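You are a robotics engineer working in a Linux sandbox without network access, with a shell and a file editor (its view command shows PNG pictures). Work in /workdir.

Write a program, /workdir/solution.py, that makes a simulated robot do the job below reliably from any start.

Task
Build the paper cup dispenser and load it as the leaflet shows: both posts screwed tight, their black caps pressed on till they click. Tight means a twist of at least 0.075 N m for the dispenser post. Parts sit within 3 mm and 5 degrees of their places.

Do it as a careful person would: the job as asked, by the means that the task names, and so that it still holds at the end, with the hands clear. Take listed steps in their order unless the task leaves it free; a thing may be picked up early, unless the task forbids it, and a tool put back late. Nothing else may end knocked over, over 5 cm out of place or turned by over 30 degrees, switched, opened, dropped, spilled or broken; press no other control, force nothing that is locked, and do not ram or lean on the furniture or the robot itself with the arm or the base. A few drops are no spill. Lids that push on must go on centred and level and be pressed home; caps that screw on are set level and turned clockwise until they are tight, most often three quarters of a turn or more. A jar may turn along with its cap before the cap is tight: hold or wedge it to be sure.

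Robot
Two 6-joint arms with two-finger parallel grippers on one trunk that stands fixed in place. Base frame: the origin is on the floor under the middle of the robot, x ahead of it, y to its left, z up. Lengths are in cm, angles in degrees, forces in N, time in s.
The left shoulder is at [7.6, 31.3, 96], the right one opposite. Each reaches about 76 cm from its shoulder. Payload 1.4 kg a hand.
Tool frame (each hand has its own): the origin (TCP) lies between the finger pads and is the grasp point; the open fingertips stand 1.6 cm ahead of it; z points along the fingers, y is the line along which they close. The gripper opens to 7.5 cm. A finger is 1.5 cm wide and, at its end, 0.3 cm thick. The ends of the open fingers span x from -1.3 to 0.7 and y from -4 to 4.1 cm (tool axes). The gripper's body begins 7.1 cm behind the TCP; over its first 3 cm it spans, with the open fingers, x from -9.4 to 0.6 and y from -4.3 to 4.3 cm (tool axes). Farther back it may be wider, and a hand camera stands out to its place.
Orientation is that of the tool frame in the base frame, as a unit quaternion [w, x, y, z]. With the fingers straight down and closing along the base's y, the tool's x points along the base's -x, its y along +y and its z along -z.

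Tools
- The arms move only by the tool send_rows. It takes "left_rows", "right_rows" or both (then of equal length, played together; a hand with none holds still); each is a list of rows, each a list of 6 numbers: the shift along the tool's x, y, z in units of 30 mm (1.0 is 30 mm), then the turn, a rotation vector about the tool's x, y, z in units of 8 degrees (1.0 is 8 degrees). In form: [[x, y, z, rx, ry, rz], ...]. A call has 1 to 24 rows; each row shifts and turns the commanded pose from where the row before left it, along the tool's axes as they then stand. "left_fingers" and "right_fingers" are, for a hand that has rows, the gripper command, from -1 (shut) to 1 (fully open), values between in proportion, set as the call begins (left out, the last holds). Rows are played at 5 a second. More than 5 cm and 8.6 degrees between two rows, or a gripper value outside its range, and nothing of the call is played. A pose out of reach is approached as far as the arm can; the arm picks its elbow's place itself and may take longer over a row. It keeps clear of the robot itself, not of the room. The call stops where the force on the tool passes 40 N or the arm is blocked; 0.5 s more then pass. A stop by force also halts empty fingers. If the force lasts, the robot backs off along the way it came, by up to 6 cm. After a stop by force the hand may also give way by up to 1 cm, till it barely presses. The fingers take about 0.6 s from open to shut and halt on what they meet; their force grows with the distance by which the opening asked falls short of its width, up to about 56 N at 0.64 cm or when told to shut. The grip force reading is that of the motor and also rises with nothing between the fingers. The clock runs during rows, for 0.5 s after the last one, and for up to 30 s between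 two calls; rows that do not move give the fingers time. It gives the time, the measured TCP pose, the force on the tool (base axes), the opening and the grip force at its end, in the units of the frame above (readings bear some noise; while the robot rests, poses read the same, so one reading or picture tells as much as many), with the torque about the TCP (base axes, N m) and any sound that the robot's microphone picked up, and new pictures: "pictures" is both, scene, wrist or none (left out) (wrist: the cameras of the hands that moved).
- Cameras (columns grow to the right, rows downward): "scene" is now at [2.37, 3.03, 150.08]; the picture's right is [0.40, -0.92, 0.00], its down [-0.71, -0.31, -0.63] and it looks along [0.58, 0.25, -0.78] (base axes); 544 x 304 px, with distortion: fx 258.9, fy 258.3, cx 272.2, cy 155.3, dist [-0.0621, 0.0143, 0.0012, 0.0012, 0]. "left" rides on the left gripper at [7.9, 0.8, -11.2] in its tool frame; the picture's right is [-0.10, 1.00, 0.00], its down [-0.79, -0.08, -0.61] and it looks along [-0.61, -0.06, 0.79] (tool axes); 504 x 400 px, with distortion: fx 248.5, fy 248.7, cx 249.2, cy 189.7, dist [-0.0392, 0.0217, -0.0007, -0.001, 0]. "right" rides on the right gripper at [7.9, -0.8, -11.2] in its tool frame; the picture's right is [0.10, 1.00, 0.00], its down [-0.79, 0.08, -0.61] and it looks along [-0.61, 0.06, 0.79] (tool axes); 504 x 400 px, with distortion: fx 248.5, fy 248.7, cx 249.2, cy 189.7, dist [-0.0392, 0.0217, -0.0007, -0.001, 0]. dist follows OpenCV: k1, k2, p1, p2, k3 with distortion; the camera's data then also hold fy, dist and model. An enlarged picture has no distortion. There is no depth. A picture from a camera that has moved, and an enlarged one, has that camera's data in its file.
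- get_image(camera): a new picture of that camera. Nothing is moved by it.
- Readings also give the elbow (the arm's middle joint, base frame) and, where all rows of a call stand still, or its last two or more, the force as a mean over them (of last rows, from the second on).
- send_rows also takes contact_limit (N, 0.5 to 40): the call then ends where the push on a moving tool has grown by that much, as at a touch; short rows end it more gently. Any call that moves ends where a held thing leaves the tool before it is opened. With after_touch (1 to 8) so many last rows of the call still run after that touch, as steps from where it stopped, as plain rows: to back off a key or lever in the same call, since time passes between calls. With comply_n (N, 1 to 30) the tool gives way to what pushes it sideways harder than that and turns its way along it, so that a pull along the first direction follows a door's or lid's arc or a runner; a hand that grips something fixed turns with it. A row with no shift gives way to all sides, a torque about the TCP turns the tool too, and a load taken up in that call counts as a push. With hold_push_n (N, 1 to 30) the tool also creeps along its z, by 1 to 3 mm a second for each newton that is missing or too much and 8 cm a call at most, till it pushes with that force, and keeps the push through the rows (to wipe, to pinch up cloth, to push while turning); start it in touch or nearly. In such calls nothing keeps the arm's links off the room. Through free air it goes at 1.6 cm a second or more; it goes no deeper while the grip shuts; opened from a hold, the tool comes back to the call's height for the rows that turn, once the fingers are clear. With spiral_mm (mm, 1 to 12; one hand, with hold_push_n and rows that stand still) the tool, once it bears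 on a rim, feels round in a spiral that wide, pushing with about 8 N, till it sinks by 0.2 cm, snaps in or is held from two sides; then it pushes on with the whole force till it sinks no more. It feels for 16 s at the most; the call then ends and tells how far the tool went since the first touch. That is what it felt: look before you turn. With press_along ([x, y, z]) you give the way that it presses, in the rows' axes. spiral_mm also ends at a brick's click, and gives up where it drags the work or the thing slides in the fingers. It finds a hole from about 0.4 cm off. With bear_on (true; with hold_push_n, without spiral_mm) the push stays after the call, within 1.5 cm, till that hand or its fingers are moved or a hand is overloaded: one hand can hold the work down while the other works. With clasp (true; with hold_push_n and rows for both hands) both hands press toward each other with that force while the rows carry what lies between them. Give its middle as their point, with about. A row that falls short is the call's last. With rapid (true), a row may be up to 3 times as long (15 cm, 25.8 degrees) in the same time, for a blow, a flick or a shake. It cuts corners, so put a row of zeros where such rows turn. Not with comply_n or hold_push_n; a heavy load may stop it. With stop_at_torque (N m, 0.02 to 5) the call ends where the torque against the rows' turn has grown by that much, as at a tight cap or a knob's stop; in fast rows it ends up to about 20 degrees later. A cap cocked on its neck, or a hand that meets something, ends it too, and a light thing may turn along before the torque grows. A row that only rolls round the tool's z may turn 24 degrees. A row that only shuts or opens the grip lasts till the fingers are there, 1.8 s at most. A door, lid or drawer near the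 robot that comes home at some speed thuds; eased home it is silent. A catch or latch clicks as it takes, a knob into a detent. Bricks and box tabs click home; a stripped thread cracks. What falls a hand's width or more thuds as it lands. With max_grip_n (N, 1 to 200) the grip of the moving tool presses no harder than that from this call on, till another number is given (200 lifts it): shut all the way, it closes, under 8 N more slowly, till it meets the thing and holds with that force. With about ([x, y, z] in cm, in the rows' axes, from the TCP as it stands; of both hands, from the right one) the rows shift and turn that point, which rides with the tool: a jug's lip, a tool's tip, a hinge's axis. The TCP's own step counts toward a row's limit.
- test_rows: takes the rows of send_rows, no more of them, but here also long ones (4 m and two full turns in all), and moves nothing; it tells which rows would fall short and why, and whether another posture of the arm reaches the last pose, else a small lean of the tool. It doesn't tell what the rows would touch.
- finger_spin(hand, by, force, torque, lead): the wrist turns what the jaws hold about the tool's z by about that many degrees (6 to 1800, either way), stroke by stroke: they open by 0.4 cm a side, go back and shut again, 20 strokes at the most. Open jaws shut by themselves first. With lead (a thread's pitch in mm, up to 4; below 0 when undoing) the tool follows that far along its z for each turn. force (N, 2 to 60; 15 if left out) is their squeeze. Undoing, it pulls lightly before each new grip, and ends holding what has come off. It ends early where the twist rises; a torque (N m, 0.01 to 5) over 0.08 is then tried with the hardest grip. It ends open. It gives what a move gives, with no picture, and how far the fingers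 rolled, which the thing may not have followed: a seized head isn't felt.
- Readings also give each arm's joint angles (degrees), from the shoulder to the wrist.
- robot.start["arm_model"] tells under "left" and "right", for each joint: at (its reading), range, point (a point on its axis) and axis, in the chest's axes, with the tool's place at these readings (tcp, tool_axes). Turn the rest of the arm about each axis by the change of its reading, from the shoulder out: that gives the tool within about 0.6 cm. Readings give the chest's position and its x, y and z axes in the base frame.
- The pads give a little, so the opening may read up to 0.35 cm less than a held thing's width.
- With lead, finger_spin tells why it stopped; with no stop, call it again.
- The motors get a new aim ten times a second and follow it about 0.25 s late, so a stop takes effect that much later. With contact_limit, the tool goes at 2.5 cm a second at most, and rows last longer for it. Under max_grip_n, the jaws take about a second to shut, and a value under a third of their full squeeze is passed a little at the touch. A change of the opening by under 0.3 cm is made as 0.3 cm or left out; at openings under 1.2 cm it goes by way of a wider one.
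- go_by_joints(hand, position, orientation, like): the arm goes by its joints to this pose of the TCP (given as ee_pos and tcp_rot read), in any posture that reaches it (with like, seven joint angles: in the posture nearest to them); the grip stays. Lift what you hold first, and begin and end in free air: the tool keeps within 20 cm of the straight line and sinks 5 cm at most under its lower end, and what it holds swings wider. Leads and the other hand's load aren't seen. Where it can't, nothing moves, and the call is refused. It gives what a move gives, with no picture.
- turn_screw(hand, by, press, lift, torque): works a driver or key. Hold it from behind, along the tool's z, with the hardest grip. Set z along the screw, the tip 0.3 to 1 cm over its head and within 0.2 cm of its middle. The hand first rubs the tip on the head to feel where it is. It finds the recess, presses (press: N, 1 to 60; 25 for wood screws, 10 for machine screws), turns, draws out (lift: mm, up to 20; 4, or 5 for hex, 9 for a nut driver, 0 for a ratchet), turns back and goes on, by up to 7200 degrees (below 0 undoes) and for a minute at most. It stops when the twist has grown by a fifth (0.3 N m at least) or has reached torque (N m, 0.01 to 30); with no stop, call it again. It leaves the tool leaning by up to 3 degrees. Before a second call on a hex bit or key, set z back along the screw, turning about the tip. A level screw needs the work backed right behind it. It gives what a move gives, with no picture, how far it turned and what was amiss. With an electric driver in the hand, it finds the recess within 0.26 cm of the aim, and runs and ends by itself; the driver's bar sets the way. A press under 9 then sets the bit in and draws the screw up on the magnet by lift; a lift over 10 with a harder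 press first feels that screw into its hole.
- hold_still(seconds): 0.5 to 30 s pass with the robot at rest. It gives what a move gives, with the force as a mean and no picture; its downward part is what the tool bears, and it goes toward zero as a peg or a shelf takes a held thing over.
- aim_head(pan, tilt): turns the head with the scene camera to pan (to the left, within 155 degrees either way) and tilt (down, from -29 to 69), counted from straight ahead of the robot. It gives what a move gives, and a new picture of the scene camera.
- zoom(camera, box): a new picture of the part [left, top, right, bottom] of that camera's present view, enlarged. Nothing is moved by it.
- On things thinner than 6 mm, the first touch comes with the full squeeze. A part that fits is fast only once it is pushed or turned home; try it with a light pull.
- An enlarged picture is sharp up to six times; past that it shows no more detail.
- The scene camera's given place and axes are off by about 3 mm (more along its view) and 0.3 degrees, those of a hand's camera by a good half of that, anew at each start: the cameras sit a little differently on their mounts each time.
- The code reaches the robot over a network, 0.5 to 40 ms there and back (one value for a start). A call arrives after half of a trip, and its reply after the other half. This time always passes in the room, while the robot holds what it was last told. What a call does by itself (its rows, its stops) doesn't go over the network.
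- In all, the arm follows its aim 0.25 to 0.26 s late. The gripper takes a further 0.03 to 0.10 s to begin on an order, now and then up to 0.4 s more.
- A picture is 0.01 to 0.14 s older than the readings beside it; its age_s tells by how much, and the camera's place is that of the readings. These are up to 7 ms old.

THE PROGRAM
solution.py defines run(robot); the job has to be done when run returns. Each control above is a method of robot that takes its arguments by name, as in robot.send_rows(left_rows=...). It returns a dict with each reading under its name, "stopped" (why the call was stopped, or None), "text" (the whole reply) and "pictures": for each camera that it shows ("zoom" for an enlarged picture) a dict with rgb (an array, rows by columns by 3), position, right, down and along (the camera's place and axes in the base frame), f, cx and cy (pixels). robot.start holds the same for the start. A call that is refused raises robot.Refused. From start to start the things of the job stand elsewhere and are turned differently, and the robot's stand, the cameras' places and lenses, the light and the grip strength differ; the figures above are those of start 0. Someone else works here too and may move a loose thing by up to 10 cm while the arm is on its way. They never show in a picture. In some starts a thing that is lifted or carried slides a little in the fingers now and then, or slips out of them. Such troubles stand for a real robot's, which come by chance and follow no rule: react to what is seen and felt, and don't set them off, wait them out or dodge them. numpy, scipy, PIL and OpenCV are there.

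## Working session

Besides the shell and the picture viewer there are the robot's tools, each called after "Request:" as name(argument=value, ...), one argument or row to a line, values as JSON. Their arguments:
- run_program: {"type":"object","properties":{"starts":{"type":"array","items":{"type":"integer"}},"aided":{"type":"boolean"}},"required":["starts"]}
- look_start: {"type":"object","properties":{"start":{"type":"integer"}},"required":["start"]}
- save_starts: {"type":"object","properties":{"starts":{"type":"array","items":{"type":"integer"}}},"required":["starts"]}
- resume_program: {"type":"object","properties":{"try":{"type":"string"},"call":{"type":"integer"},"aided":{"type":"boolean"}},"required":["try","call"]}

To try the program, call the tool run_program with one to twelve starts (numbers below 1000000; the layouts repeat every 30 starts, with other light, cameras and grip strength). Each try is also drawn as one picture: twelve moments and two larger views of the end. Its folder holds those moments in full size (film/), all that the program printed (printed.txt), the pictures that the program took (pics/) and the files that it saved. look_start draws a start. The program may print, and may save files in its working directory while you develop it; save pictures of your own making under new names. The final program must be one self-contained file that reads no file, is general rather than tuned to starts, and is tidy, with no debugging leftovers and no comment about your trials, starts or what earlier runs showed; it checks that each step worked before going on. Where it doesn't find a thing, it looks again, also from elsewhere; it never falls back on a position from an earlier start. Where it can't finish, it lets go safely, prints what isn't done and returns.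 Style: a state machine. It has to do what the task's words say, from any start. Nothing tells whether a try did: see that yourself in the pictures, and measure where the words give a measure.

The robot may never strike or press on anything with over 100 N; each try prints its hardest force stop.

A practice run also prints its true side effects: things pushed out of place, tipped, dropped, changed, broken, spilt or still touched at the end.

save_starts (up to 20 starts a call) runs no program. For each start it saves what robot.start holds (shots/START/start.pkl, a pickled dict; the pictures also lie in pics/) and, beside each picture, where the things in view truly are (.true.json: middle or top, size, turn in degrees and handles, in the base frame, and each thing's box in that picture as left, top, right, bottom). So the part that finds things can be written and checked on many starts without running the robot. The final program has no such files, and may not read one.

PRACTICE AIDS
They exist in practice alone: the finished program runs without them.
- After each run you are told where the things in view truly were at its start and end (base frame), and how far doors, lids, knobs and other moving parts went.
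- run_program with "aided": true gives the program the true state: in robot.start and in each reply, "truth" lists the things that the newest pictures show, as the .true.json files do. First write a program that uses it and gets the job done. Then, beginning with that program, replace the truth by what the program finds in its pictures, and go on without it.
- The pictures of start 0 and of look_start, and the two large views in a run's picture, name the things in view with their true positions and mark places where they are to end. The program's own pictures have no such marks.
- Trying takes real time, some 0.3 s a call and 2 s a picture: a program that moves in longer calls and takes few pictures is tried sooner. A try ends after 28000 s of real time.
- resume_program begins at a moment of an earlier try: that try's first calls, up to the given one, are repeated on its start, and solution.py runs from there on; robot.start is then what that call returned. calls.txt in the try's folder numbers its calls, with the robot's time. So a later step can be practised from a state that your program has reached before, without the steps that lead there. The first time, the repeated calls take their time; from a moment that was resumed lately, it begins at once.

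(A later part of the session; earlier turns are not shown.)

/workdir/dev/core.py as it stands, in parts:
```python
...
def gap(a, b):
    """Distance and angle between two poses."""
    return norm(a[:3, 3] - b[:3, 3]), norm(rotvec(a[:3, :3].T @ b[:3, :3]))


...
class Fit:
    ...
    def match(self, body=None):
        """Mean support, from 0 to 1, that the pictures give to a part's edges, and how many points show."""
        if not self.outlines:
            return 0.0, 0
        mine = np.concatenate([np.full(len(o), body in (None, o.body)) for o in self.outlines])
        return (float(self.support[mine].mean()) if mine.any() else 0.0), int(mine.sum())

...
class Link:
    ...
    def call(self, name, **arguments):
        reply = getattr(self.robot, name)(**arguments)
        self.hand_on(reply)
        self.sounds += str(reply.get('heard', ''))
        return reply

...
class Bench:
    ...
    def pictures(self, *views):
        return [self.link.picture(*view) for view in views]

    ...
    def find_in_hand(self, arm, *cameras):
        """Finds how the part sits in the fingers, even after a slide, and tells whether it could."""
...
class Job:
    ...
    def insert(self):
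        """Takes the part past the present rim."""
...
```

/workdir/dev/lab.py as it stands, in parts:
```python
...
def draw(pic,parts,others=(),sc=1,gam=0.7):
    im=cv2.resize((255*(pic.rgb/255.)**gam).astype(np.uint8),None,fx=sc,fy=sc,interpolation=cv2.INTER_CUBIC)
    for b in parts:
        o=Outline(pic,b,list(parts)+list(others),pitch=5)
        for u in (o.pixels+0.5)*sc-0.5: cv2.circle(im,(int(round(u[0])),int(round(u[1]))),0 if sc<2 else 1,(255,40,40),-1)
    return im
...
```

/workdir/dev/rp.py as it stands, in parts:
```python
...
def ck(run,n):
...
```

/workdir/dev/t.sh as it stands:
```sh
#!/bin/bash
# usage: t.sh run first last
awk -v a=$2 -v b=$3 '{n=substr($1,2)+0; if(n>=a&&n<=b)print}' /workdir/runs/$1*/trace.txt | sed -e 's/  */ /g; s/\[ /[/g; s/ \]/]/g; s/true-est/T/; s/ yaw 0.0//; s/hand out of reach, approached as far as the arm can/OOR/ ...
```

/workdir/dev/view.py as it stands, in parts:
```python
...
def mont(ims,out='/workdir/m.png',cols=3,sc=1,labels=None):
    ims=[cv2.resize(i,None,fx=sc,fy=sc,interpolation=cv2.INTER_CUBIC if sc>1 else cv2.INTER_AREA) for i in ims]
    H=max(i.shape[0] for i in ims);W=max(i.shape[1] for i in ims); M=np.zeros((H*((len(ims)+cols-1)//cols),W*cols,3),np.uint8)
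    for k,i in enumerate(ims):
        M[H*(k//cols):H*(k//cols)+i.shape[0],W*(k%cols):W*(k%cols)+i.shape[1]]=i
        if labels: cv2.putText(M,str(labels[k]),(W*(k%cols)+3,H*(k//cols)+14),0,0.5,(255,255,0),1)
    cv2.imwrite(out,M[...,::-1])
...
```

```bash
cd /workdir; dev/t.sh 034_start384 630 735 175 | grep -v "wiggle\|feed\|press"; ls runs/034_start384/shot06[789]* runs/034_start384/shot070* | xargs -n1 basename | tr '\n' ' '; cat dev/zs.py
```

```text
[630 870s] best_of cap 0.58 from first 0.04 0.9 T [0.82 -0.05 -0.08] tilt 0 z0 0.8
[630 870s] look ['s5', 'l6', 'r6'] all 0.60 foot 0.62/36 moved [-0. 0.01 0.] 0.0 T [0.8 -0.17 1.14] tilt 0 z0 0.0
[630 870s] PICK cap left w 1.7 at [0.04 0. 2.26] tilt 7 cost 0.4 
[634 881s] look ['l1', 'l6'] all 0.63 cap 0.66/192 moved [0.02 0.05 -0.01] 0.3 T [0.86 -0.21 -0.11] tilt 0 z0 0.8
[636 883s] look ['l5'] all 0.65 cap 0.68/163 moved [-0. -0. 0.01] 0.1 T [0.86 -0.21 -0.12] tilt 0 z0 0.8
[639 886s] settle True miss [0.06 0.03 0.03] lag [0.21 -0.57 0.35 -0.2 -0.16 -0.23]
[640 886s] LIFT opening 1.57
[642 888s] best_of cap 0.45 from first 0.32 32.6 T [1.06 -0.21 0.22] tilt 0 z0 3.8
[642 888s] look ['l3'] all 0.58 cap 0.56/93 moved [0.1 0.02 -0.02] 0.4 off [8.31 11.87 3.65] lean 32.8 T [0.97 -0.23 0.25] tilt 0 z0 3.8
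[642 888s] REDIRECT
[642 888s] CARRY cap left w 1.7 at [1.13 -0.09 2.18] tilt -26 cost 0.6 
[645 895s] best_of cap 0.58 from first 0.08 1.0 T [0.75 0.3 0.18] tilt 32 z0 21.2
[645 895s] look ['l4'] all 0.67 cap 0.55/91 moved [0.03 -0.02 -0.01] 0.6 off [0.06 -0.26 21.43] lean 2.0 T [0.72 0.34 0.19] tilt 32 z0 21.2
[647 895s] look ['l1', 's4'] all 0.59 cap 0.42/27 moved [0.04 -0. 0.02] 0.2 off [0.06 -0.3 21.46] lean 2.2 T [0.67 0.34 0.17] tilt 32 z0 21.2
[649 895s] look ['l6', 's5'] all 0.63 cap 0.50/110 moved [0. -0.01 -0.01] 0.3 off [0.05 -0.29 21.45] lean 2.5 T [0.66 0.35 0.18] tilt 32 z0 21.2
[651 901s] look ['r1'] all 0.52 cap 0.13/4 moved [-0. -0. -0.01] 0.0 off [0.03 -0.29 21.45] lean 2.5 T [0.66 0.27 0.18] tilt 32 z0 21.2
[653 901s] best_of cap 0.42 from first 0.01 0.6 T [0.66 0.27 0.18] tilt 32 z0 21.2
[653 901s] look ['l4', 'r6'] all 0.63 cap 0.46/108 moved [-0.03 -0.01 0.01] 0.6 off [0.02 -0.28 21.47] lean 2.5 T [0.68 0.28 0.16] tilt 32 z0 21.2
[653 901s] ALIGN
[656 903s] look ['l6', 'r5'] all 0.56 cap 0.42/129 moved [-0.03 -0.11 -0.] 0.3 off [-0.18 0.1 20.59] lean 1.1 T [0.67 0.27 0.24] tilt 34 z0 20.3
[658 905s] settle True off [0. -0.01 20.37] lean 0.4 miss [-0.01 -0. -0.22] lag [0.16 0.62 -0.15 0.11 -0.33 0.3]
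[660 905s] look ['l6', 'r5'] all 0.56 cap 0.45/123 moved [0. 0.01 0.] 0.2 off [0.02 -0.01 20.37] lean 0.5 T [0.67 0.37 0.25] tilt 34 z0 20.1
[663 909s] settle True off [0.01 -0.01 20.31] lean 0.8 miss [-0.01 -0.01 -0.16] lag [-0.19 0.65 -0.14 0.03 -0.34 0.3]
[663 909s] INSERT
[676 923s] look ['l6', 'r5'] all 0.56 cap 0.46/115 moved [0.03 0.17 -0.07] 0.2 off [0.09 -0. 19.01] lean 1.6 T [0.67 0.38 0.32] tilt 35 z0 18.8
[676 923s] SLIDE
[681 941s] PRESS
[685 952s] RELEASE turned 0
[687 954s] INSPECT
[690 954s] look ['s5', 'l6', 'r5'] all 0.54 foot 0.84/92 moved [0.03 -0.01 -0.] 0.0 off [-0. 0. 18.4] lean 0.4 T [0.77 -0.16 1.14] tilt 0 z0 0.0
[690 954s] best_of cap 0.29 from first 0.12 1.7 T [0.64 0.36 0.87] tilt 37 z0 18.8
[690 954s] look ['s5', 'l6', 'r5'] all 0.52 cap 0.26/242 moved [-0.02 0.12 0.24] 3.7 off [0.23 0. 18.7] lean 2.6 T [0.64 0.3 0.63] tilt 37 z0 18.8
[690 954s] SETBACK in inspect cap the cap has not clicked
[690 954s] RECOVER
[690 954s] REVIEW
[699 967s] check board 0.74 board 0.82 foot 0.58 lid 0.66 cups 0.38 cap 0.34
[699 967s] LOOK_AHEAD
[699 967s] CHOOSE
[699 967s] PICK cap left w 1.7 at [-0.18 0. 2.24] tilt 21 cost 0.6 
[703 973s] SETBACK in pick cap the cap is not where it was
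[703 973s] RECOVER
[703 973s] REVIEW
[711 978s] check board 0.74 board 0.82 foot 0.57 lid 0.67 cups 0.38 cap 0.34
[728 978s] look ['s1'] all 0.57 foot 0.46/39 moved [0.01 0. -0.] 0.0 T [0.76 -0.16 1.14] tilt 0 z0 0.0
[728 978s] look ['l1'] all 0.61 foot 0.57/41 moved [-0. 0. 0.] 0.0 T [0.76 -0.16 1.14] tilt 0 z0 0.0
[728 978s] look ['r1'] all 0.54 foot 0.47/40 moved [-0. 0. 0.] 0.0 T [0.76 -0.16 1.14] tilt 0 z0 0.0
[728 978s] look ['s3', 'l2', 'r2'] all 0.65 foot 0.68/223 moved [-0.03 0.01 -0.] 0.1 T [0.79 -0.16 1.14] tilt 0 z0 0.0
[728 978s] find cap 0.20 [28.62 10.43 73.54] lean 89 T [6.88 -19.83 1.26] tilt 0 z0 0.8
[728 978s] LOOK_AHEAD
[731 978s] best_of cap 0.21 from first 1.83 108.5 T [6.59 -20.51 1.6] tilt 0 z0 0.8
[731 978s] CHOOSE
[734 978s] best_of cap 0.58 from first 0.09 0.6 T [0.76 -0.04 -0.05] tilt 0 z0 0.8
[734 978s] look ['s5', 'l6', 'r6'] all 0.58 foot 0.62/36 moved [0. 0.01 0.] 0.0 T [0.8 -0.16 1.14] tilt 0 z0 0.0
[734 978s] PICK cap left w 1.7 at [-0.07 0. 2.26] tilt 14 cost 0.5 
shot0676_0_insert.jpg shot0676_1_insert.jpg shot0690_0_inspect.jpg shot0690_1_inspect.jpg shot0690_2_inspect.jpg shot0703_0_pick_bad.jpg shot0703_1_pick_bad.jpg """zooms of a run without a log: zs.py RUN calls..."""
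import sys; sys.path.insert(0,'/workdir/dev')
from view import *
d=glob.glob('/workdir/runs/%s*'%sys.argv[1])[0]
ns=[int(l.split()[0]) for l in open(d+'/calls.txt') if l.split()[-1]=='zoom']
fs=sorted(glob.glob(d+'/pics/*_zoom.png'),key=lambda f:int(f.split('/')[-1].split('_')[0])); F=dict(zip(ns,fs))
ims=[cv2.imread(F[int(a)] if a.isdigit() else glob.glob(d+'/film/*_%s.png'%a)[0])[...,::-1] for a in sys.argv[2:]]
mont([cv2.resize((255*(i/255.)**0.75).astype(np.uint8),None,fx=480/i.shape[1],fy=480/i.shape[1],interpolation=cv2.INTER_AREA) for i in ims],labels=sys.argv[2:])
```

```bash
cd /workdir; dev/t.sh 034_start378 545 660 150 | grep -v "wiggle"; cat dev/view.py
```

```text
[546 823s] check board 0.72 board 0.70 foot 0.59 lid 0.63 cups 0.52 cap 0.43 cap 0.18
[546 823s] LOOK_AHEAD
[546 823s] CHOOSE
[549 823s] best_of cap 0.46 from first 1.81 169.9 T [-0.51 0.31 -0.1] tilt 90 z0 -0.2
[549 823s] look ['s5', 'l6', 'r6'] all 0.58 foot 0.00/0 moved [0. -0. 0.] 0.0 T [-0.34 0.42 1.15] tilt 0 z0 0.0
[552 823s] best_of cap 0.62 from first 0.08 2.6 T [-0.31 0.46 -0.09] tilt 0 z0 0.8
[552 823s] look ['s5', 'l6', 'r6'] all 0.63 foot 0.61/292 moved [0.01 0.01 0.] 0.0 T [-0.35 0.41 1.15] tilt 0 z0 0.0
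[552 823s] PICK cap left w 1.7 at [0.9 0. 1.52] tilt -70 cost 3.6 
[556 835s] look ['l1', 'l6'] all 0.65 cap 0.66/175 moved [-0.05 -0.03 -0.09] 0.8 T [-0.44 0.32 -0.08] tilt 90 z0 -0.2
[558 836s] look ['l5'] all 0.61 cap 0.64/151 moved [-0.02 0.01 0.02] 0.3 T [-0.42 0.32 -0.11] tilt 90 z0 -0.2
[559 838s] settle True miss [0.02 0.01 -0.1] lag [0.21 0.71 -0.33 -0.35 -0.31 0.23]
[560 839s] LIFT opening 1.57
[562 840s] best_of cap 0.50 from first 0.21 0.8 T [-0.53 0.25 -0.] tilt 90 z0 3.3
[562 840s] look ['l4'] all 0.57 cap 0.54/55 moved [0.01 0. -0.05] 0.1 off [26.13 13.22 4.23] lean 90.9 T [-0.54 0.25 0.05] tilt 90 z0 3.3
[562 840s] REDIRECT
[562 840s] CARRY cap left w 1.7 at [0.94 0.01 1.48] tilt -70 cost 1.6 
[565 847s] best_of cap 0.57 from first 0.12 1.4 T [-0.56 0.43 -0.05] tilt 1 z0 21.3
[565 847s] look ['l4'] all 0.62 cap 0.61/58 moved [0. 0.01 0.04] 0.2 off [-0.02 0.04 21.44] lean 1.1 T [-0.57 0.42 -0.1] tilt 1 z0 21.3
[567 847s] look ['l1', 's4'] all 0.62 cap 0.61/19 moved [0.01 0.02 0.01] 0.1 off [-0. 0.03 21.45] lean 1.0 T [-0.57 0.41 -0.11] tilt 1 z0 21.3
[569 847s] look ['l4', 's5'] all 0.62 cap 0.60/64 moved [-0. 0. 0.] 0.2 off [0. 0.04 21.45] lean 1.1 T [-0.57 0.4 -0.11] tilt 1 z0 21.3
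[571 854s] look ['r1'] all 0.61 cap 0.00/0 moved [0. 0. -0.] 0.0 off [-0.02 0.04 21.45] lean 1.1 T [-0.56 0.42 -0.11] tilt 1 z0 21.3
[573 854s] best_of cap 0.55 from first 0.03 0.3 T [-0.57 0.41 -0.13] tilt 1 z0 21.3
[573 854s] look ['l4', 'r6'] all 0.62 cap 0.59/58 moved [0. 0. 0.01] 0.0 off [-0. 0.04 21.49] lean 1.3 T [-0.57 0.4 -0.14] tilt 1 z0 21.3
[573 854s] ALIGN
[576 855s] look ['l4', 'r5'] all 0.60 cap 0.57/64 moved [0.02 0.02 -0.01] 0.3 off [-0.08 0.08 20.73] lean 0.2 T [-0.61 0.4 -0.19] tilt 1 z0 20.5
[577 857s] settle True off [-0.02 0.02 20.28] lean 0.2 miss [0.02 0.02 -0.13] lag [0.19 0.62 0.35 -0.2 0.39 -0.06]
[579 857s] look ['l4', 'r5'] all 0.59 cap 0.63/65 moved [-0.05 -0.06 -0.04] 0.2 off [-0.08 0.06 20.24] lean 0.3 T [-0.63 0.39 -0.2] tilt 0 z0 20.0
[585 863s] settle False off [0. 0.03 20.16] lean 0.7 miss [0.03 -0. -0.01] lag [0.16 -0.65 0.5 -1.07 0.08 -0.3]
[585 863s] INSERT
[594 872s] feed True off [0.05 -0. 18.99] lean 1.6 miss [-0. -0.05 0.21] lag [-0.01 1.24 0.12 0.02 -0.09 -0.28]
[594 872s] feed True off [0.05 -0. 18.99] lean 1.6 miss [-0. -0.05 0.11] lag [-0.01 1.24 0.12 0.02 -0.09 -0.28]
[596 872s] look ['l4', 'r5'] all 0.62 cap 0.56/65 moved [0.11 0.08 0.08] 1.4 off [0.13 -0.1 19.07] lean 2.4 T [-0.56 0.33 -0.23] tilt 2 z0 18.8
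[596 872s] SLIDE
[597 873s] feed True off [-0.01 -0.13 18.86] lean 0.2 miss [-0.13 0.02 -0.06] lag [-0.22 1.41 0.31 0.05 -0.34 -0.15]
[598 874s] feed False off [-0.03 -0.11 18.81] lean 0.8 miss [-0.11 0.04 -0.26] lag [-0.26 1.5 0.53 -0.29 0.28 -0.44]
[598 874s] PRESS
[599 877s] press 10 off [-0.05 -0.05 18.8] lean 2.0 lag [-0.36 0.76 1.08 -0.65 1.56 0.34]
[600 880s] press 15 off [-0.08 -0.07 18.83] lean 2.6 lag [-0.35 0.78 0.54 0.52 2.17 -0.35]
[601 883s] press 20 off [-0.08 -0.02 18.81] lean 3.0 lag [-0.38 0.5 0.78 0.18 2.59 0.07]
[602 886s] press 24 off [-0.07 -0.03 18.83] lean 2.8 lag [-0.38 0.59 0.85 -0.03 2.29 0.08]
[602 886s] RELEASE turned 0
[604 888s] INSPECT
[607 888s] look ['s5', 'l4', 'r5'] all 0.58 foot 0.00/0 moved [-0.02 0.04 0.] 0.1 off [-0. 0. 18.4] lean 0.4 T [-0.33 0.37 1.14] tilt 0 z0 0.0
[607 888s] best_of cap 0.59 from first 0.30 0.5 T [-0.57 0.35 -0.14] tilt 0 z0 18.5
[607 888s] look ['s5', 'l4', 'r5'] all 0.62 cap 0.61/174 moved [-0.01 0. -0.02] 0.4 off [0.04 -0.09 18.66] lean 0.9 T [-0.56 0.36 -0.12] tilt 0 z0 18.
[607 888s] SETBACK in inspect cap the cap has not clicked
[607 888s] RECOVER
[607 888s] REVIEW
[616 901s] check board 0.75 board 0.71 foot 0.63 lid 0.63 cups 0.52 cap 0.45
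[616 901s] LOOK_AHEAD
[616 901s] CHOOSE
[616 901s] PICK cap right w 1.7 at [-0.49 0. 2.12] tilt 42 cost 0.6 
[620 908s] look ['r1', 'r6'] all 0.67 cap 0.68/169 moved [0.01 -0.02 0.] 0.7 off [0.03 -0.1 18.66] lean 0.8 T [-0.58 0.36 -0.12] tilt 0 z0 18.5
[622 909s] look ['r5'] all 0.68 cap 0.68/147 moved [-0.01 -0.02 0.01] 0.2 off [0.02 -0.09 18.67] lean 0.8 T [-0.57 0.37 -0.13] tilt 0 z0 18.5
[628 915s] settle False off [0.02 -0.09 18.67] lean 0.8 miss [-0.01 -0.04 -0.02] lag [-0.19 0.54 -0.3 0.2 0.31 -0.28]
[629 916s] PRESS
[630 919s] press 10 off [0.09 -0.08 18.6] lean 1.0 lag [-0.08 0.44 -0.29 0.21 0.12 -0.08]
[631 922s] ! ['heard: snap']
[631 922s] press 15 off [0.04 -0.09 18.53] lean 0.9 lag [0.17 0.6 -0.72 0.66 -0.07 -0.28]
[631 922s] RELEASE turned 0
[633 924s] INSPECT
[636 924s] look ['s5', 'l6', 'r4'] all 0.64 foot 0.78/21 moved [0.03 -0.04 -0.] 0.0 off [-0. 0. 18.4] lean 0.4 T [-0.35 0.42 1.14] tilt 0 z0 0.0
[636 924s] best_of cap 0.74 from first 0.18 1.0 T [-0.6 0.4 -0.1] tilt 0 z0 18.4
[636 924s] look ['s5', 'l6', 'r4'] all 0.68 cap 0.78/97 moved [0. -0.01 0.] 0.0 off [0.02 -0.08 18.54] lean 1.4 T [-0.6 0.41 -0.1] tilt 0 z0 18.4
[636 924s] REVIEW
[644 930s] check board 0.74 board 0.71 foot 0.61 lid 0.64 cups 0.52 cap 0.45
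[644 930s] LOOK_AHEAD
[644 930s] CHOOSE
[647 930s] best_of cap 0.66 from first 0.09 0.5 T [-0.32 0.46 -0.03] tilt 0 z0 0.8
[647 930s] look ['s5', 'l6', 'r6'] all 0.64 foot 0.61/296 moved [0. 0.02 0.] 0.0 T [-0.36 0.4 1.14] tilt 0 z0 0.0
[647 930s] PICK cap right w 1.7 at [-0.07 0. 2.26] tilt 14 cost 0.4 
[651 938s] look ['r1', 'r6'] all 0.73 cap 0.68/187 moved [0.01 -0.01 -0.04] 0.6 T [-0.31 0.45 -0.05] tilt 0 z0 0.8
[653 940s] look ['r5'] all 0.74 cap 0.68/144 moved [0.01 0. -0.01] 0.0 T [-0.32 0.44 -0.04] tilt 0 z0 0.8
[659 946s] settle False miss [0.05 0.05 -0.04] lag [-0.07 0.54 -0.31 -0.2 0.13 -0.28]
[660 946s] LIFT opening 1.58
import sys,pickle,glob,cv2,numpy as np
def load(run): return pickle.load(open(glob.glob(f'/workdir/runs/{int(run):03d}_*/log.pkl')[0],'rb'))
def pics(L,pred=lambda t:True):
    return [(i,e['tag'],p) for i,e in enumerate(L['log']) for c,p in e['reply'].get('pictures',{}).items() if pred(e['tag'])]
def mont(ims,out='/workdir/m.png',cols=3,sc=1,labels=None):
    ims=[cv2.resize(i,None,fx=sc,fy=sc,interpolation=cv2.INTER_CUBIC if sc>1 else cv2.INTER_AREA) for i in ims]
    H=max(i.shape[0] for i in ims);W=max(i.shape[1] for i in ims); M=np.zeros((H*((len(ims)+cols-1)//cols),W*cols,3),np.uint8)
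    for k,i in enumerate(ims):
        M[H*(k//cols):H*(k//cols)+i.shape[0],W*(k%cols):W*(k%cols)+i.shape[1]]=i
        if labels: cv2.putText(M,str(labels[k]),(W*(k%cols)+3,H*(k//cols)+14),0,0.5,(255,255,0),1)
    cv2.imwrite(out,M[...,::-1])
def plot(series,size=(400,280),title='',lines=False,equal=False):
    W,H=size; im=np.full((H,W,3),255,np.uint8); cols=[(200,0,0),(0,0,220),(0,150,0),(200,120,0),(150,0,150),(0,150,150),(0,0,0)]
    A=np.vstack([np.c_[x,y] for x,y in series]); lo,hi=A.min(0),A.max(0); sp=np.maximum(hi-lo,1e-6)
    if equal: s=max(sp[0]/W,sp[1]/H); mid=(lo+hi)/2; sp=np.array([W,H])*s; lo=mid-sp/2; hi=mid+sp/2
    lo=lo-0.06*sp; sp=sp*1.12; P=lambda x,y:(int((x-lo[0])/sp[0]*W),int(H-(y-lo[1])/sp[1]*H))
    for ax in (0,1):
        st=10**np.floor(np.log10(sp[ax]/3)); st*=5 if sp[ax]/st>18 else 2 if sp[ax]/st>8 else 1
        for v in np.arange(np.ceil(lo[ax]/st),(lo[ax]+sp[ax])/st)*st:
            a,b=(P(v,lo[1]),P(v,lo[1]+sp[1])) if ax==0 else (P(lo[0],v),P(lo[0]+sp[0],v))
            cv2.line(im,a,b,(120,)*3 if abs(v)<1e-9 else (225,)*3); cv2.putText(im,'%g'%round(v,4),(a[0]+2,a[1]-3),0,0.35,(60,60,60))
    for k,(x,y) in enumerate(series):
        p=[P(a,b) for a,b in zip(x,y)]
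        for i,u in enumerate(p):
            cv2.circle(im,u,2,cols[k%7],-1)
            if lines and i: cv2.line(im,p[i-1],u,cols[k%7])
    cv2.putText(im,title,(40,14),0,0.45,(0,0,0)); cv2.rectangle(im,(0,0),(W-1,H-1),(0,0,0)); return im
def shots(run,cols=3,sc=1,pat='*'):
    fs=sorted(glob.glob('/workdir/runs/%03d_*/shot%s.[pj][np]g'%(run,pat))); mont([cv2.imread(f)[...,::-1] for f in fs],cols=cols,sc=sc,labels=[f.split('/')[-1][4:-4] for f in fs])
def show(run,calls,cols=3,sc=1):
    fs=[f for c in calls for f in sorted(glob.glob('/workdir/runs/%s*/shot%04d_*.jpg'%(run,c)))]; mont([cv2.imread(f)[...,::-1] for f in fs],cols=cols,sc=sc,labels=[f.split('/')[-1][4:-4] for f in fs])
if __name__=='__main__': show(sys.argv[1],[int(a) for a in sys.argv[2:]])
```

```bash
cd /workdir; cat > t2.py <<'E'
import sys; sys.path.insert(0,'dev')
from rp import *
import core
j=ck('034_start384',640); arm=j.arm; b=j.part.local.copy(); part=j.part
ims=[]
oldF=core.Fit
class F(oldF):
    def __init__(s,pictures,parts,*a,**k):
        st=part.local.copy(); super().__init__(pictures,parts,*a,**k)
        if len(parts)==1:
            print('start %.2f %.0f'%gap(b,st),'-> %.2f %.0f'%gap(b,part.local),'%.2f %d'%s.match(), 'state %.1f'%norm(s.state))
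            if len(ims)<2 or gap(b,part.local)[1]>25 and len(ims)<3: ims.append(draw(pictures[0],[part],sc=1))
core.Fit=F
j.link.call('send_rows'); r=j.bench.find_in_hand(arm)
mont(ims)
E
OMP_NUM_THREADS=1 python t2.py
```

```text
start 0.00 0 -> 0.09 1 0.55 49 state 0.3
start 0.00 0 -> 0.05 4 0.56 52 state 1.1
start 0.80 0 -> 0.19 5 0.55 52 state 2.3
start 0.80 0 -> 0.21 0 0.56 52 state 2.0
start 0.37 12 -> 0.12 1 0.60 58 state 2.6
start 0.80 0 -> 0.14 0 0.59 56 state 2.6
start 0.80 0 -> 0.20 5 0.56 54 state 2.5
start 0.37 12 -> 0.14 5 0.55 52 state 1.8
start 1.76 0 -> 1.89 9 0.20 47 state 2.4
start 1.76 0 -> 2.17 2 0.24 55 state 1.6
start 0.82 26 -> 0.32 33 0.54 96 state 3.1
start 1.76 0 -> 1.40 3 0.20 129 state 3.0
start 1.76 0 -> 1.80 9 0.26 56 state 2.4
start 0.82 26 -> 0.28 28 0.45 56 state 3.2
```

View /workdir/m.png

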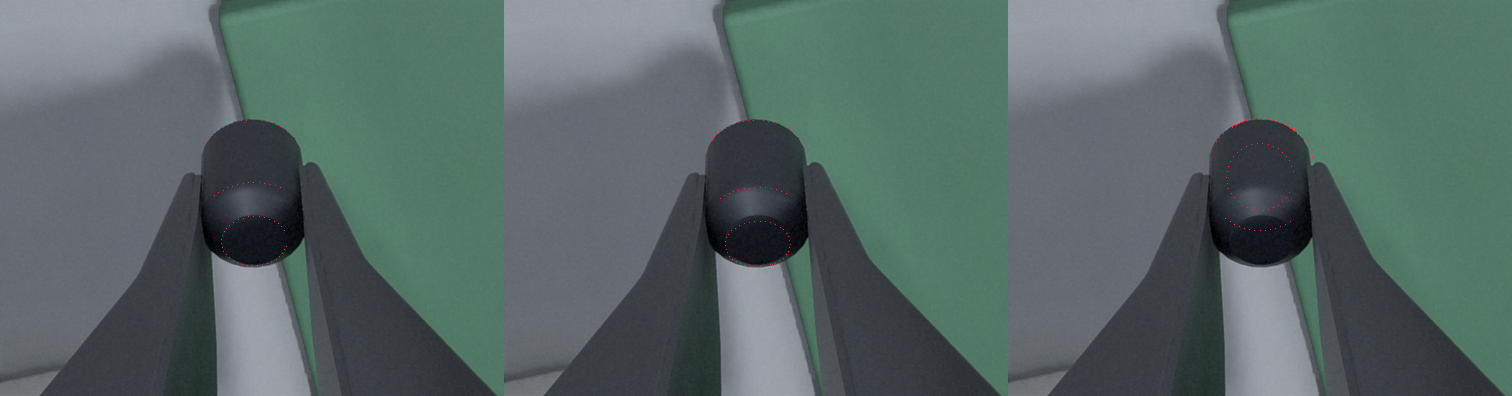

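```bash
cd /workdir; dev/t.sh 034_start366 530 1010 150 | grep -v "wiggle\|feed\|settle\|LOOK_AH\|CHOOSE" | awk '/PICK cap/{c=1} c||/SETB|PICK|find/' | head -120
```

```text
[530 759s] PICK cap left w 1.7 at [0.04 0. 2.26] tilt 7 cost 1.7 
[535 773s] look ['l1', 'l6'] all 0.78 cap 0.70/188 moved [-0.01 0.02 0.01] 0.4 T [-0.21 0.02 -0.13] tilt 0 z0 0.0
[537 775s] look ['l5'] all 0.74 cap 0.67/168 moved [-0.01 -0. -0.] 0.1 T [-0.2 0.03 -0.13] tilt 0 z0 0.0
[539 778s] LIFT opening 1.53
[541 779s] best_of cap 0.48 from first 0.25 33.3 T [-0.51 -0.09 0.05] tilt 1 z0 2.4
[541 779s] look ['l4'] all 0.72 cap 0.58/91 moved [0.03 0.04 -0.03] 1.3 off [-30.17 12.23 2.5] lean 34.1 T [-0.55 -0.11 0.08] tilt 1 z0 2.4
[541 779s] REDIRECT
[541 779s] CARRY cap left w 1.7 at [1.06 -0.11 1.94] tilt -27 cost 0.8 
[542 781s] ! ['heard: thud', 'stopped in row 5 (left hand): the held thing left the tool; the commanded pose is now the measured one']
[542 781s] SETBACK in carry cap a move was stopped in row 5 (left hand): the held thing left the tool
[542 781s] RECOVER
[543 782s] REVIEW
[552 790s] check board 0.70 board 0.74 foot 0.54 lid 0.67 cups 0.47 cap 0.18
[569 790s] look ['s1'] all 0.55 foot 0.49/38 moved [0. 0. -0.] 0.0 T [-0.33 -0.05 1.14] tilt 0 z0 0.0
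[569 790s] look ['l1'] all 0.67 foot 0.59/41 moved [-0. -0. 0.] 0.0 T [-0.33 -0.05 1.14] tilt 0 z0 0.0
[569 790s] look ['r1'] all 0.61 foot 0.49/42 moved [-0. 0. 0.] 0.0 T [-0.33 -0.05 1.14] tilt 0 z0 0.0
[569 790s] look ['s3', 'l2', 'r2'] all 0.67 foot 0.67/232 moved [-0.02 0.01 -0.] 0.0 T [-0.31 -0.06 1.14] tilt 0 z0 0.0
[569 790s] find cap 0.35 [28.85 -13. 74.15] lean 1 T [-0.15 -0. -0.15] tilt 0 z0 0.0
[572 790s] best_of cap 0.44 from first 0.11 1.8 T [-0.32 -0.21 -0.18] tilt 87 z0 -0.3
[572 790s] look ['s6', 'l6', 'r6'] all 0.62 cap 0.00/0 moved [-0. -0. -0.] 0.0 T [-0.16 0.01 -0.15] tilt 0 z0 0.0
[575 790s] best_of cap 0.62 from first 0.06 1.1 T [-0.14 0.03 -0.11] tilt 0 z0 0.0
[575 790s] look ['s6', 'l6', 'r6'] all 0.56 cap 0.64/125 moved [0.02 0.01 0.02] 0.3 T [-0.16 0.02 -0.12] tilt 0 z0 0.0
[575 790s] PICK cap left w 1.7 at [-0.07 0. 2.26] tilt 14 cost 1.8 
[580 807s] look ['l1', 'l6'] all 0.78 cap 0.69/178 moved [-0.03 0.02 0.01] 0.3 T [-0.13 0. -0.14] tilt 0 z0 0.0
[582 809s] look ['l5'] all 0.75 cap 0.68/139 moved [-0.02 -0. -0.02] 0.0 T [-0.11 0. -0.12] tilt 0 z0 0.0
[589 816s] LIFT opening 1.55
[591 817s] best_of cap 0.66 from first 0.16 0.4 T [-0.22 -0.09 -0.21] tilt 0 z0 2.9
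[591 817s] look ['l3'] all 0.82 cap 0.71/55 moved [-0. 0. 0.02] 0.1 off [-29.96 11.79 3.13] lean 0.6 T [-0.22 -0.09 -0.23] tilt 0 z0 2.9
[591 817s] REDIRECT
[591 817s] CARRY cap left w 1.7 at [0.12 -0.02 1.94] tilt 14 cost 0.1 
[594 824s] best_of cap 0.62 from first 0.06 1.6 T [-0.58 -0.08 -0.04] tilt 0 z0 21.5
[594 824s] look ['l3'] all 0.68 cap 0.67/52 moved [0.02 -0.06 0.03] 0.3 off [-0.19 0.18 21.6] lean 2.5 T [-0.6 -0.01 -0.07] tilt 0 z0 21.5
[596 824s] look ['l1', 's4'] all 0.62 cap 0.73/17 moved [0. 0. 0.01] 0.1 off [-0.19 0.17 21.6] lean 2.6 T [-0.61 -0.01 -0.08] tilt 0 z0 21.5
[598 824s] look ['l4', 's6'] all 0.63 cap 0.64/51 moved [-0.02 0.01 0.02] 0.3 off [-0.18 0.19 21.62] lean 2.3 T [-0.59 -0.02 -0.1] tilt 0 z0 21.5
[600 830s] look ['r1'] all 0.59 cap 0.00/0 moved [-0. -0. 0.] 0.0 off [-0.14 0.22 21.64] lean 2.3 T [-0.56 -0.06 -0.12] tilt 0 z0 21.5
[602 830s] best_of cap 0.60 from first 0.01 0.2 T [-0.56 -0.07 -0.11] tilt 0 z0 21.5
[602 830s] look ['l3', 'r6'] all 0.68 cap 0.65/52 moved [0.01 -0.01 0.01] 0.1 off [-0.14 0.21 21.64] lean 2.5 T [-0.56 -0.06 -0.12] tilt 0 z0 21.5
[602 830s] ALIGN
[605 832s] look ['l4', 'r6'] all 0.65 cap 0.62/51 moved [0. 0.01 -0.01] 0.1 off [0.04 0.09 20.88] lean 0.4 T [-0.55 -0.04 -0.16] tilt 2 z0 20.7
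[611 836s] look ['l4', 'r6'] all 0.66 cap 0.64/51 moved [-0.01 0.01 -0.03] 0.0 off [0.02 0.01 20.07] lean 1.2 T [-0.54 -0.02 -0.14] tilt 1 z0 19.9
[612 837s] INSERT
[621 844s] look ['l4', 'r5'] all 0.64 cap 0.63/51 moved [-0.01 0.03 0.04] 0.5 off [0.03 -0.06 19.19] lean 1.8 T [-0.51 -0.03 -0.07] tilt 1 z0 19.0
[621 844s] SLIDE
[626 849s] PRESS
[627 851s] ! ['heard: snap']
[627 851s] press 10 off [-0.05 -0.01 18.5] lean 0.2 lag [-0.13 1.56 0.93 -0.96 -0.26 0.34]
[627 851s] RELEASE turned 0
[629 854s] INSPECT
[632 854s] look ['s6', 'l4', 'r5'] all 0.58 foot 0.00/0 moved [-0. 0. 0.] 0.0 off [-0. 0. 18.4] lean 0.5 T [-0.3 -0.06 1.14] tilt 0 z0 0.0
[632 854s] best_of cap 0.72 from first 0.17 0.4 T [-0.46 -0.02 -0.14] tilt 0 z0 18.4
[632 854s] look ['s6', 'l4', 'r5'] all 0.66 cap 0.74/195 moved [0.01 -0. -0.01] 0.1 off [0.01 -0.04 18.56] lean 0.9 T [-0.47 -0.02 -0.13] tilt 0 z0 18
[632 854s] REVIEW
[641 864s] check board 0.73 board 0.73 foot 0.56 lid 0.67 cups 0.49 cap 0.21
[644 864s] best_of cap 0.36 from first 0.19 2.0 T [-0.36 -0.28 -0.02] tilt 87 z0 -0.3
[644 864s] look ['s6', 'l6', 'r6'] all 0.61 foot 0.66/25 moved [0.01 0. -0.] 0.0 T [-0.31 -0.06 1.14] tilt 0 z0 0.0
[644 864s] PICK cap left w 1.7 at [1.21 0. 0.98] tilt -84 cost 6.7 RELAY
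[648 899s] look ['l1', 'l6'] all 0.65 cap 0.63/171 moved [-0.04 0.03 0.1] 1.2 T [-0.32 -0.23 -0.25] tilt 87 z0 -0.3
[650 900s] look ['l5'] all 0.57 cap 0.63/150 moved [-0. 0.01 0.] 0.3 T [-0.31 -0.24 -0.25] tilt 87 z0 -0.3
[655 905s] LIFT opening 1.55
[657 906s] best_of cap 0.62 from first 0.13 1.0 T [-0.35 -0.12 -0.28] tilt 88 z0 3.1
[657 906s] look ['l4'] all 0.52 cap 0.68/48 moved [0.01 -0. 0.04] 0.2 off [28.42 11.47 4.27] lean 86.6 T [-0.35 -0.12 -0.32] tilt 88 z0 3.1
[657 906s] SET_DOWN
[660 913s] best_of cap 0.66 from first 0.04 1.5 T [-0.31 -0.04 -0.13] tilt 91 z0 2.1
[660 913s] look ['l4'] all 0.68 cap 0.73/46 moved [-0.01 0.08 -0.09] 0.1 off [-7.27 9.79 3.25] lean 91.3 T [-0.3 -0.12 -0.03] tilt 91 z0 2.1
[661 913s] look ['l1'] all 0.65 cap 0.66/18 moved [-0.04 -0.02 -0.01] 0.1 off [-7.3 9.83 3.23] lean 91.4 T [-0.27 -0.1 -0.02] tilt 91 z0 2.1
[669 921s] REVIEW
[677 927s] check board 0.72 board 0.77 foot 0.57 lid 0.67 cups 0.45 cap 0.43
[680 927s] best_of cap 0.59 from first 0.57 1.4 T [-0.22 -0.07 -0.19] tilt 90 z0 -0.2
[680 927s] look ['s6', 'l6', 'r6'] all 0.60 cap 0.58/142 moved [-0.01 0. -0.05] 0.8 T [-0.22 -0.07 -0.13] tilt 90 z0 -0.2
[680 927s] PICK cap right w 1.7 at [-1.14 0. 1.42] tilt 77 cost 1.9 
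[685 937s] look ['r1', 'r6'] all 0.52 cap 0.49/217 moved [0.03 -0.03 0.06] 1.0 T [-0.25 -0.04 -0.2] tilt 90 z0 -0.2
[687 938s] look ['r5'] all 0.58 cap 0.58/192 moved [-0. 0. -0.] 0.3 T [-0.25 -0.04 -0.2] tilt 90 z0 -0.2
[692 943s] LIFT opening 1.57
[694 944s] best_of cap 0.57 from first 0.16 0.3 T [-0.17 -0.15 -0.05] tilt 90 z0 2.5
[694 944s] look ['r4'] all 0.62 cap 0.61/94 moved [0.08 -0.09 -0.] 0.0 off [-7.67 10.15 3.55] lean 91.0 T [-0.25 -0.06 -0.04] tilt 90 z0 2.5
[694 944s] REDIRECT
[694 944s] CARRY cap right w 1.7 at [-1.15 0. 1.35] tilt 77 cost 0.1 
[696 950s] best_of cap 0.67 from first 0.27 0.5 T [-0.4 0.14 0.03] tilt 0 z0 21.3
[696 950s] look ['r4'] all 0.69 cap 0.70/100 moved [-0. -0. 0.03] 0.1 off [-0.28 0.29 21.35] lean 0.1 T [-0.39 0.14 -0.01] tilt 0 z0 21.3
[698 950s] look ['r1', 's4'] all 0.61 cap 0.59/30 moved [0.02 0.02 -0.] 0.2 off [-0.26 0.27 21.35] lean 0.2 T [-0.41 0.12 -0.01] tilt 0 z0 21.3
[700 950s] look ['r3', 's6'] all 0.58 cap 0.67/84 moved [0.02 0.02 0.] 0.1 off [-0.24 0.25 21.35] lean 0.3 T [-0.43 0.11 -0.01] tilt 0 z0 21.3
[702 956s] look ['l1'] all 0.63 cap 0.00/0 moved [-0. -0. -0.] 0.0 off [-0.22 0.17 21.4] lean 0.4 T [-0.51 0.09 -0.05] tilt 0 z0 21.3
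[704 956s] best_of cap 0.66 from first 0.00 0.0 T [-0.41 0.09 -0.05] tilt 0 z0 21.3
[704 956s] look ['r4', 'l6'] all 0.68 cap 0.69/97 moved [-0.01 0.01 -0.02] 0.0 off [-0.21 0.18 21.38] lean 0.4 T [-0.4 0.08 -0.03] tilt 0 z0 21.3
[704 956s] ALIGN
[707 958s] look ['r3', 'l5'] all 0.61 cap 0.67/84 moved [-0. -0. -0.01] 0.1 off [-0.1 0.03 20.5] lean 1.0 T [-0.47 0.07 -0.05] tilt 1 z0 20.4
[711 960s] look ['r3', 'l5'] all 0.60 cap 0.64/84 moved [0. -0.01 0.] 0.1 off [0.02 -0. 20.19] lean 0.8 T [-0.4 0.05 -0.04] tilt 1 z0 20.1
[711 960s] INSERT
[723 982s] look ['r3', 'l5'] all 0.58 cap 0.59/64 moved [0.03 0.01 0.04] 0.1 off [0.07 -0.08 19.84] lean 1.8 T [-0.38 0.09 -0.09] tilt 2 z0 19.7
[725 984s] best_of cap 0.65 from first 0.01 0.1 T [-0.47 0.08 -0.08] tilt 2 z0 21.0
[725 984s] look ['r4'] all 0.69 cap 0.68/97 moved [-0.04 0.04 -0.09] 0.0 off [0.03 -0.21 21.15] lean 1.8 T [-0.43 0.04 0.] tilt 2 z0 21.0
[725 984s] ALIGN
[728 985s] look ['r3', 'l5'] all 0.61 cap 0.67/84 moved [0. 0.03 0.04] 0.2 off [0.14 -0.28 21.18] lean 0.4 T [-0.38 -0.05 -0.03] tilt 0 z0 21.1
[736 991s] look ['r3', 'l5'] all 0.60 cap 0.68/84 moved [0.07 -0.07 -0.01] 0.1 off [-0.04 -0.09 20.32] lean 0.7 T [-0.38 0. -0.07] tilt 1 z0 20.2
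[741 994s] look ['r3', 'l5'] all 0.61 cap 0.68/84 moved [-0.03 -0.02 0.02] 0.1 off [-0.03 0.02 20.18] lean 1.5 T [-0.48 0.1 -0.03] tilt 1 z0 20.0
[747 1000s] INSERT
[761 1024s] look ['r3', 'l5'] all 0.58 cap 0.59/63 moved [0.06 -0.03 0.07] 0.5 off [0.08 -0.12 19.82] lean 1.4 T [-0.42 0. -0.08] tilt 1 z0 19.7
[763 1025s] best_of cap 0.68 from first 0.07 0.1 T [-0.43 -0.01 -0.15] tilt 2 z0 20.4
[763 1025s] look ['r4'] all 0.68 cap 0.71/97 moved [-0.03 0.01 -0.12] 0.1 off [-0.12 0.12 20.48] lean 2.0 T [-0.4 -0.02 -0.04] tilt 2 z0 20.4
[763 1025s] ALIGN
[766 1026s] look ['r3', 'l5'] all 0.62 cap 0.70/83 moved [-0.11 0.05 0.07] 0.1 off [0.03 0.11 21.01] lean 0.5 T [-0.49 0.04 -0.16] tilt 0 z0 20.8
[772 1030s] look ['r3', 'l5'] all 0.59 cap 0.64/77 moved [-0.05 -0.01 -0.04] 0.1 off [-0.01 0.06 20.09] lean 0.3 T [-0.33 -0.03 -0.05] tilt 0 z0 20.0
[778 1034s] look ['r3', 'l5'] all 0.59 cap 0.69/83 moved [0.02 -0.02 -0.02] 0.1 off [0.01 -0.01 20.22] lean 0.3 T [-0.4 0.07 -0.07] tilt 0 z0 20.1
[778 1034s] INSERT
[792 1058s] look ['r3', 'l5'] all 0.60 cap 0.61/64 moved [0.1 -0.04 0.07] 0.4 off [0.03 -0.15 19.83] lean 0.9 T [-0.35 0.05 -0.08] tilt 1 z0 19.7
[794 1060s] best_of cap 0.69 from first 0.02 0.1 T [-0.4 0.07 -0.12] tilt 1 z0 20.6
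[794 1060s] look ['r4'] all 0.73 cap 0.73/97 moved [-0.02 0.04 -0.08] 0.0 off [-0.16 0.03 20.68] lean 1.2 T [-0.38 0.03 -0.03] tilt 1 z0 20.6
[794 1060s] ALIGN
[797 1061s] look ['r3', 'l5'] all 0.63 cap 0.71/83 moved [-0.05 0.05 0.11] 0.2 off [0.01 0.1 20.87] lean 0.4 T [-0.41 0.06 -0.13] tilt 0 z0 20.7
[805 1067s] look ['r3', 'l5'] all 0.60 cap 0.65/84 moved [-0.03 -0.02 -0.06] 0.1 off [-0.03 0.01 20.18] lean 0.8 T [-0.4 0.01 -0.03] tilt 1 z0 20.0
[811 1073s] INSERT
[825 1096s] look ['r3', 'l5'] all 0.59 cap 0.60/70 moved [0.03 0.02 0.07] 0.2 off [-0. -0.1 19.78] lean 1.3 T [-0.41 0.07 -0.04] tilt 1 z0 19.6
[825 1096s] SETBACK in insert cap the cap does not go in
[825 1096s] RECOVER
[828 1101s] best_of cap 0.69 from first 0.01 0.1 T [-0.46 0.04 -0.12] tilt 0 z0 21.6
[828 1101s] look ['r4'] all 0.70 cap 0.72/97 moved [-0.02 0.02 -0.05] 0.0 off [-0.04 -0.22 21.73] lean 0.7 T [-0.44 0.03 -0.08] tilt 0 z0 21.6
[828 1101s] REVIEW
[835 1106s] check board 0.72 board 0.74 foot 0.57 lid 0.67 cups 0.47
[835 1106s] REDIRECT
[835 1106s] CARRY cap right w 1.7 at [-0.87 0.01 1.41] tilt 77 cost 0.1 
```

```bash
cd /workdir; dev/t.sh 034_start366 711 724 150; echo ...; dev/t.sh 034_start366 930 1110 150 | grep -v "wiggle\|feed\|LOOK_AH\|CHOOSE" | tail -42;  python dev/view.py 034_start366 711 723 761
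```

```text
[711 960s] look ['r3', 'l5'] all 0.60 cap 0.64/84 moved [0. -0.01 0.] 0.1 off [0.02 -0. 20.19] lean 0.8 T [-0.4 0.05 -0.04] tilt 1 z0 20.1
[711 960s] settle True off [0.02 -0. 20.19] lean 0.8 miss [-0. -0.02 -0.04] lag [0.19 0.62 -0.27 -0.32 0.12 0.28]
[711 960s] INSERT
[718 967s] feed False off [0.03 -0.06 19.81] lean 1.4 miss [-0.07 -0.02 -0.61] lag [-0.02 0.84 0.13 1.07 -0.25 -0.18]
[719 972s] wiggle 0.8 off [0.04 -0.08 19.81] lean 1.7 lag [0.05 0.84 0.28 0.79 -0.35 0.22]
[719 972s] feed False off [0.04 -0.08 19.81] lean 1.7 miss [-0.08 -0.03 -0.61] lag [0.05 0.84 0.28 0.79 -0.35 0.22]
[720 977s] wiggle 1.3 off [0.09 -0. 19.81] lean 1.6 lag [-0.02 0.87 0.26 0.78 -0.45 0.12]
[720 977s] feed False off [0.09 -0. 19.81] lean 1.6 miss [-0.01 -0.09 -0.61] lag [-0.02 0.87 0.26 0.78 -0.45 0.12]
[721 982s] wiggle 1.8 off [0.06 -0.04 19.8] lean 1.7 lag [0.05 0.85 0.32 0.67 -0.46 0.22]
[721 982s] feed False off [0.06 -0.04 19.8] lean 1.7 miss [-0.05 -0.06 -0.6] lag [0.05 0.85 0.32 0.67 -0.46 0.22]
[723 982s] look ['r3', 'l5'] all 0.58 cap 0.59/64 moved [0.03 0.01 0.04] 0.1 off [0.07 -0.08 19.84] lean 1.8 T [-0.38 0.09 -0.09] tilt 2 z0 19.7
...
[1036 1341s] best_of cap 0.69 from first 0.02 0.1 T [-0.35 0.06 -0.1] tilt 2 z0 20.4
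[1036 1341s] look ['r4'] all 0.70 cap 0.72/97 moved [-0.02 0.03 -0.06] 0.1 off [-0.06 0.04 20.48] lean 2.0 T [-0.33 0.04 -0.03] tilt 2 z0 20.4
[1036 1341s] ALIGN
[1039 1342s] look ['r3', 'l5'] all 0.64 cap 0.73/81 moved [-0.01 -0.01 0.07] 0.1 off [0.03 -0.09 21.14] lean 0.3 T [-0.33 0.08 -0.1] tilt 0 z0 21.0
[1045 1348s] settle False off [0.01 -0.06 20.29] lean 0.6 miss [-0.07 -0.01 -0.14] lag [0.35 0.45 0.09 0.2 -0.1 -0.3]
[1047 1348s] look ['r3', 'l5'] all 0.59 cap 0.71/81 moved [-0.02 -0.01 -0.06] 0.2 off [0.01 -0.04 20.23] lean 0.6 T [-0.29 0.09 -0.08] tilt 0 z0 20.1
[1048 1350s] settle True off [0.03 -0.02 20.22] lean 0.6 miss [-0.02 -0.03 -0.07] lag [0.32 0.44 0.09 0.2 -0.11 -0.3]
[1048 1350s] INSERT
[1056 1355s] look ['r3', 'l5'] all 0.57 cap 0.58/67 moved [-0.03 -0.02 -0.] 0.3 off [-0.06 0.03 19.04] lean 2.0 T [-0.23 0.14 -0.09] tilt 2 z0 18.9
[1056 1355s] SLIDE
[1059 1358s] PRESS
[1060 1361s] press 10 off [-0.01 0.01 18.59] lean 1.2 lag [0.22 0.53 -0.42 2.01 -0.47 0.08]
[1061 1364s] ! ['heard: snap']
[1061 1364s] press 15 off [-0.01 0.05 18.46] lean 1.0 lag [0.31 0.42 -0.41 1.91 -0.67 0.08]
[1061 1364s] RELEASE turned 0
[1063 1366s] INSPECT
[1066 1366s] look ['s6', 'l5', 'r4'] all 0.53 foot 0.65/14 moved [0.06 -0.02 -0.] 0.5 off [0. 0. 18.4] lean 0.5 T [-0.3 -0.03 1.14] tilt 0 z0 0.0 FOOT
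[1066 1366s] best_of cap 0.59 from first 0.21 0.5 T [-0.48 0.02 -0.11] tilt 0 z0 18.4
[1066 1366s] look ['s6', 'l5', 'r4'] all 0.60 cap 0.65/174 moved [0. -0.01 0.01] 0.2 off [-0.02 -0.03 18.57] lean 1.0 T [-0.48 0.03 -0.12] tilt 0 z0 1
[1066 1366s] REVIEW
[1075 1377s] check board 0.72 board 0.77 foot 0.56 lid 0.65 cups 0.46
[1078 1377s] best_of cups 0.55 from first 0.18 0.6 T [-0.47 0.2 0.15] tilt 0 z0 0.0
[1078 1377s] look ['s6', 'l6', 'r6'] all 0.64 foot 0.00/0 moved [0. -0. -0.] 0.0 T [-0.31 -0.03 1.14] tilt 0 z0 0.0
[1078 1377s] PICK cups right w 4.8 at [0. 0. 10.] tilt 49 cost 0.3 
[1082 1383s] look ['r1', 'r2'] all 0.75 cups 0.64/297 moved [-0.08 0.05 0.02] 0.4 T [-0.34 0.08 0.1] tilt 0 z0 0.0
[1084 1385s] look ['r2'] all 0.72 cups 0.62/204 moved [0.01 0.01 -0.] 0.1 T [-0.35 0.08 0.1] tilt 0 z0 0.0
[1090 1390s] settle False miss [-0.11 0. 0.08] lag [0.13 0.03 0.98 -0.2 0.01 0.3]
[1091 1392s] LIFT opening 4.7
[1093 1394s] best_of cups 0.71 from first 0.13 1.8 T [-0.58 -0.02 0.23] tilt 1 z0 2.5
[1093 1394s] look ['r1'] all 0.80 cups 0.73/140 moved [0.05 0.08 -0.03] 0.2 off [-24.94 -22.43 2.63] lean 3.1 T [-0.64 -0.1 0.25] tilt 1 z0 2.5
[1093 1394s] REDIRECT
[1093 1394s] CARRY cups right w 4.8 at [-0.31 -0.03 9.92] tilt 50 cost 0.0 
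[1095 1398s] best_of cups 0.68 from first 0.02 0.1 T [-0.76 -0.14 -0.11] tilt 2 z0 21.0
[1095 1398s] look ['r1'] all 0.72 cups 0.70/140 moved [-0.05 0.01 0.01] 0.1 off [-0.33 0.2 21.25] lean 0.4 T [-0.71 -0.14 -0.11] tilt 2 z0 21.0
[1097 1398s] look ['r1', 's4'] all 0.63 cups 0.62/122 moved [-0.01 -0.07 0.06] 0.1 off [-0.4 0.22 21.31] lean 0.4 T [-0.7 -0.06 -0.17] tilt 2 z0 21.0
[1099 1398s] look ['r3', 's6'] all 0.61 cups 0.58/159 moved [-0.01 -0. 0.01] 0.2 off [-0.41 0.24 21.32] lean 0.4 T [-0.69 -0.08 -0.18] tilt 2 z0 21.0
[1101 1402s] look ['l1'] all 0.62 cups 0.53/41 moved [-0. -0. 0.] 0.0 off [-0.41 0.27 21.31] lean 0.5 T [-0.65 -0.09 -0.17] tilt 2 z0 21.0
[1103 1402s] best_of cups 0.57 from first 0.03 0.2 T [-0.66 -0.1 -0.15] tilt 2 z0 21.0
[1103 1402s] look ['r1', 'l2'] all 0.61 cups 0.60/221 moved [-0. -0. 0.] 0.1 off [-0.4 0.29 21.29] lean 0.6 T [-0.65 -0.1 -0.16] tilt 2 z0 21.0
[1103 1402s] ALIGN
[1106 1404s] look ['r3', 'l4'] all 0.64 cups 0.56/230 moved [-0.03 -0.03 0.03] 0.3 off [-0.04 -0.04 20.92] lean 0.3 T [-0.65 -0.15 -0.18] tilt 3 z0 20
[1109 1407s] settle True off [0.09 -0.08 19.93] lean 1.0 miss [-0.09 -0.08 0.03] lag [0.15 0.63 0.36 -0.1 -0.2 0.25]
```

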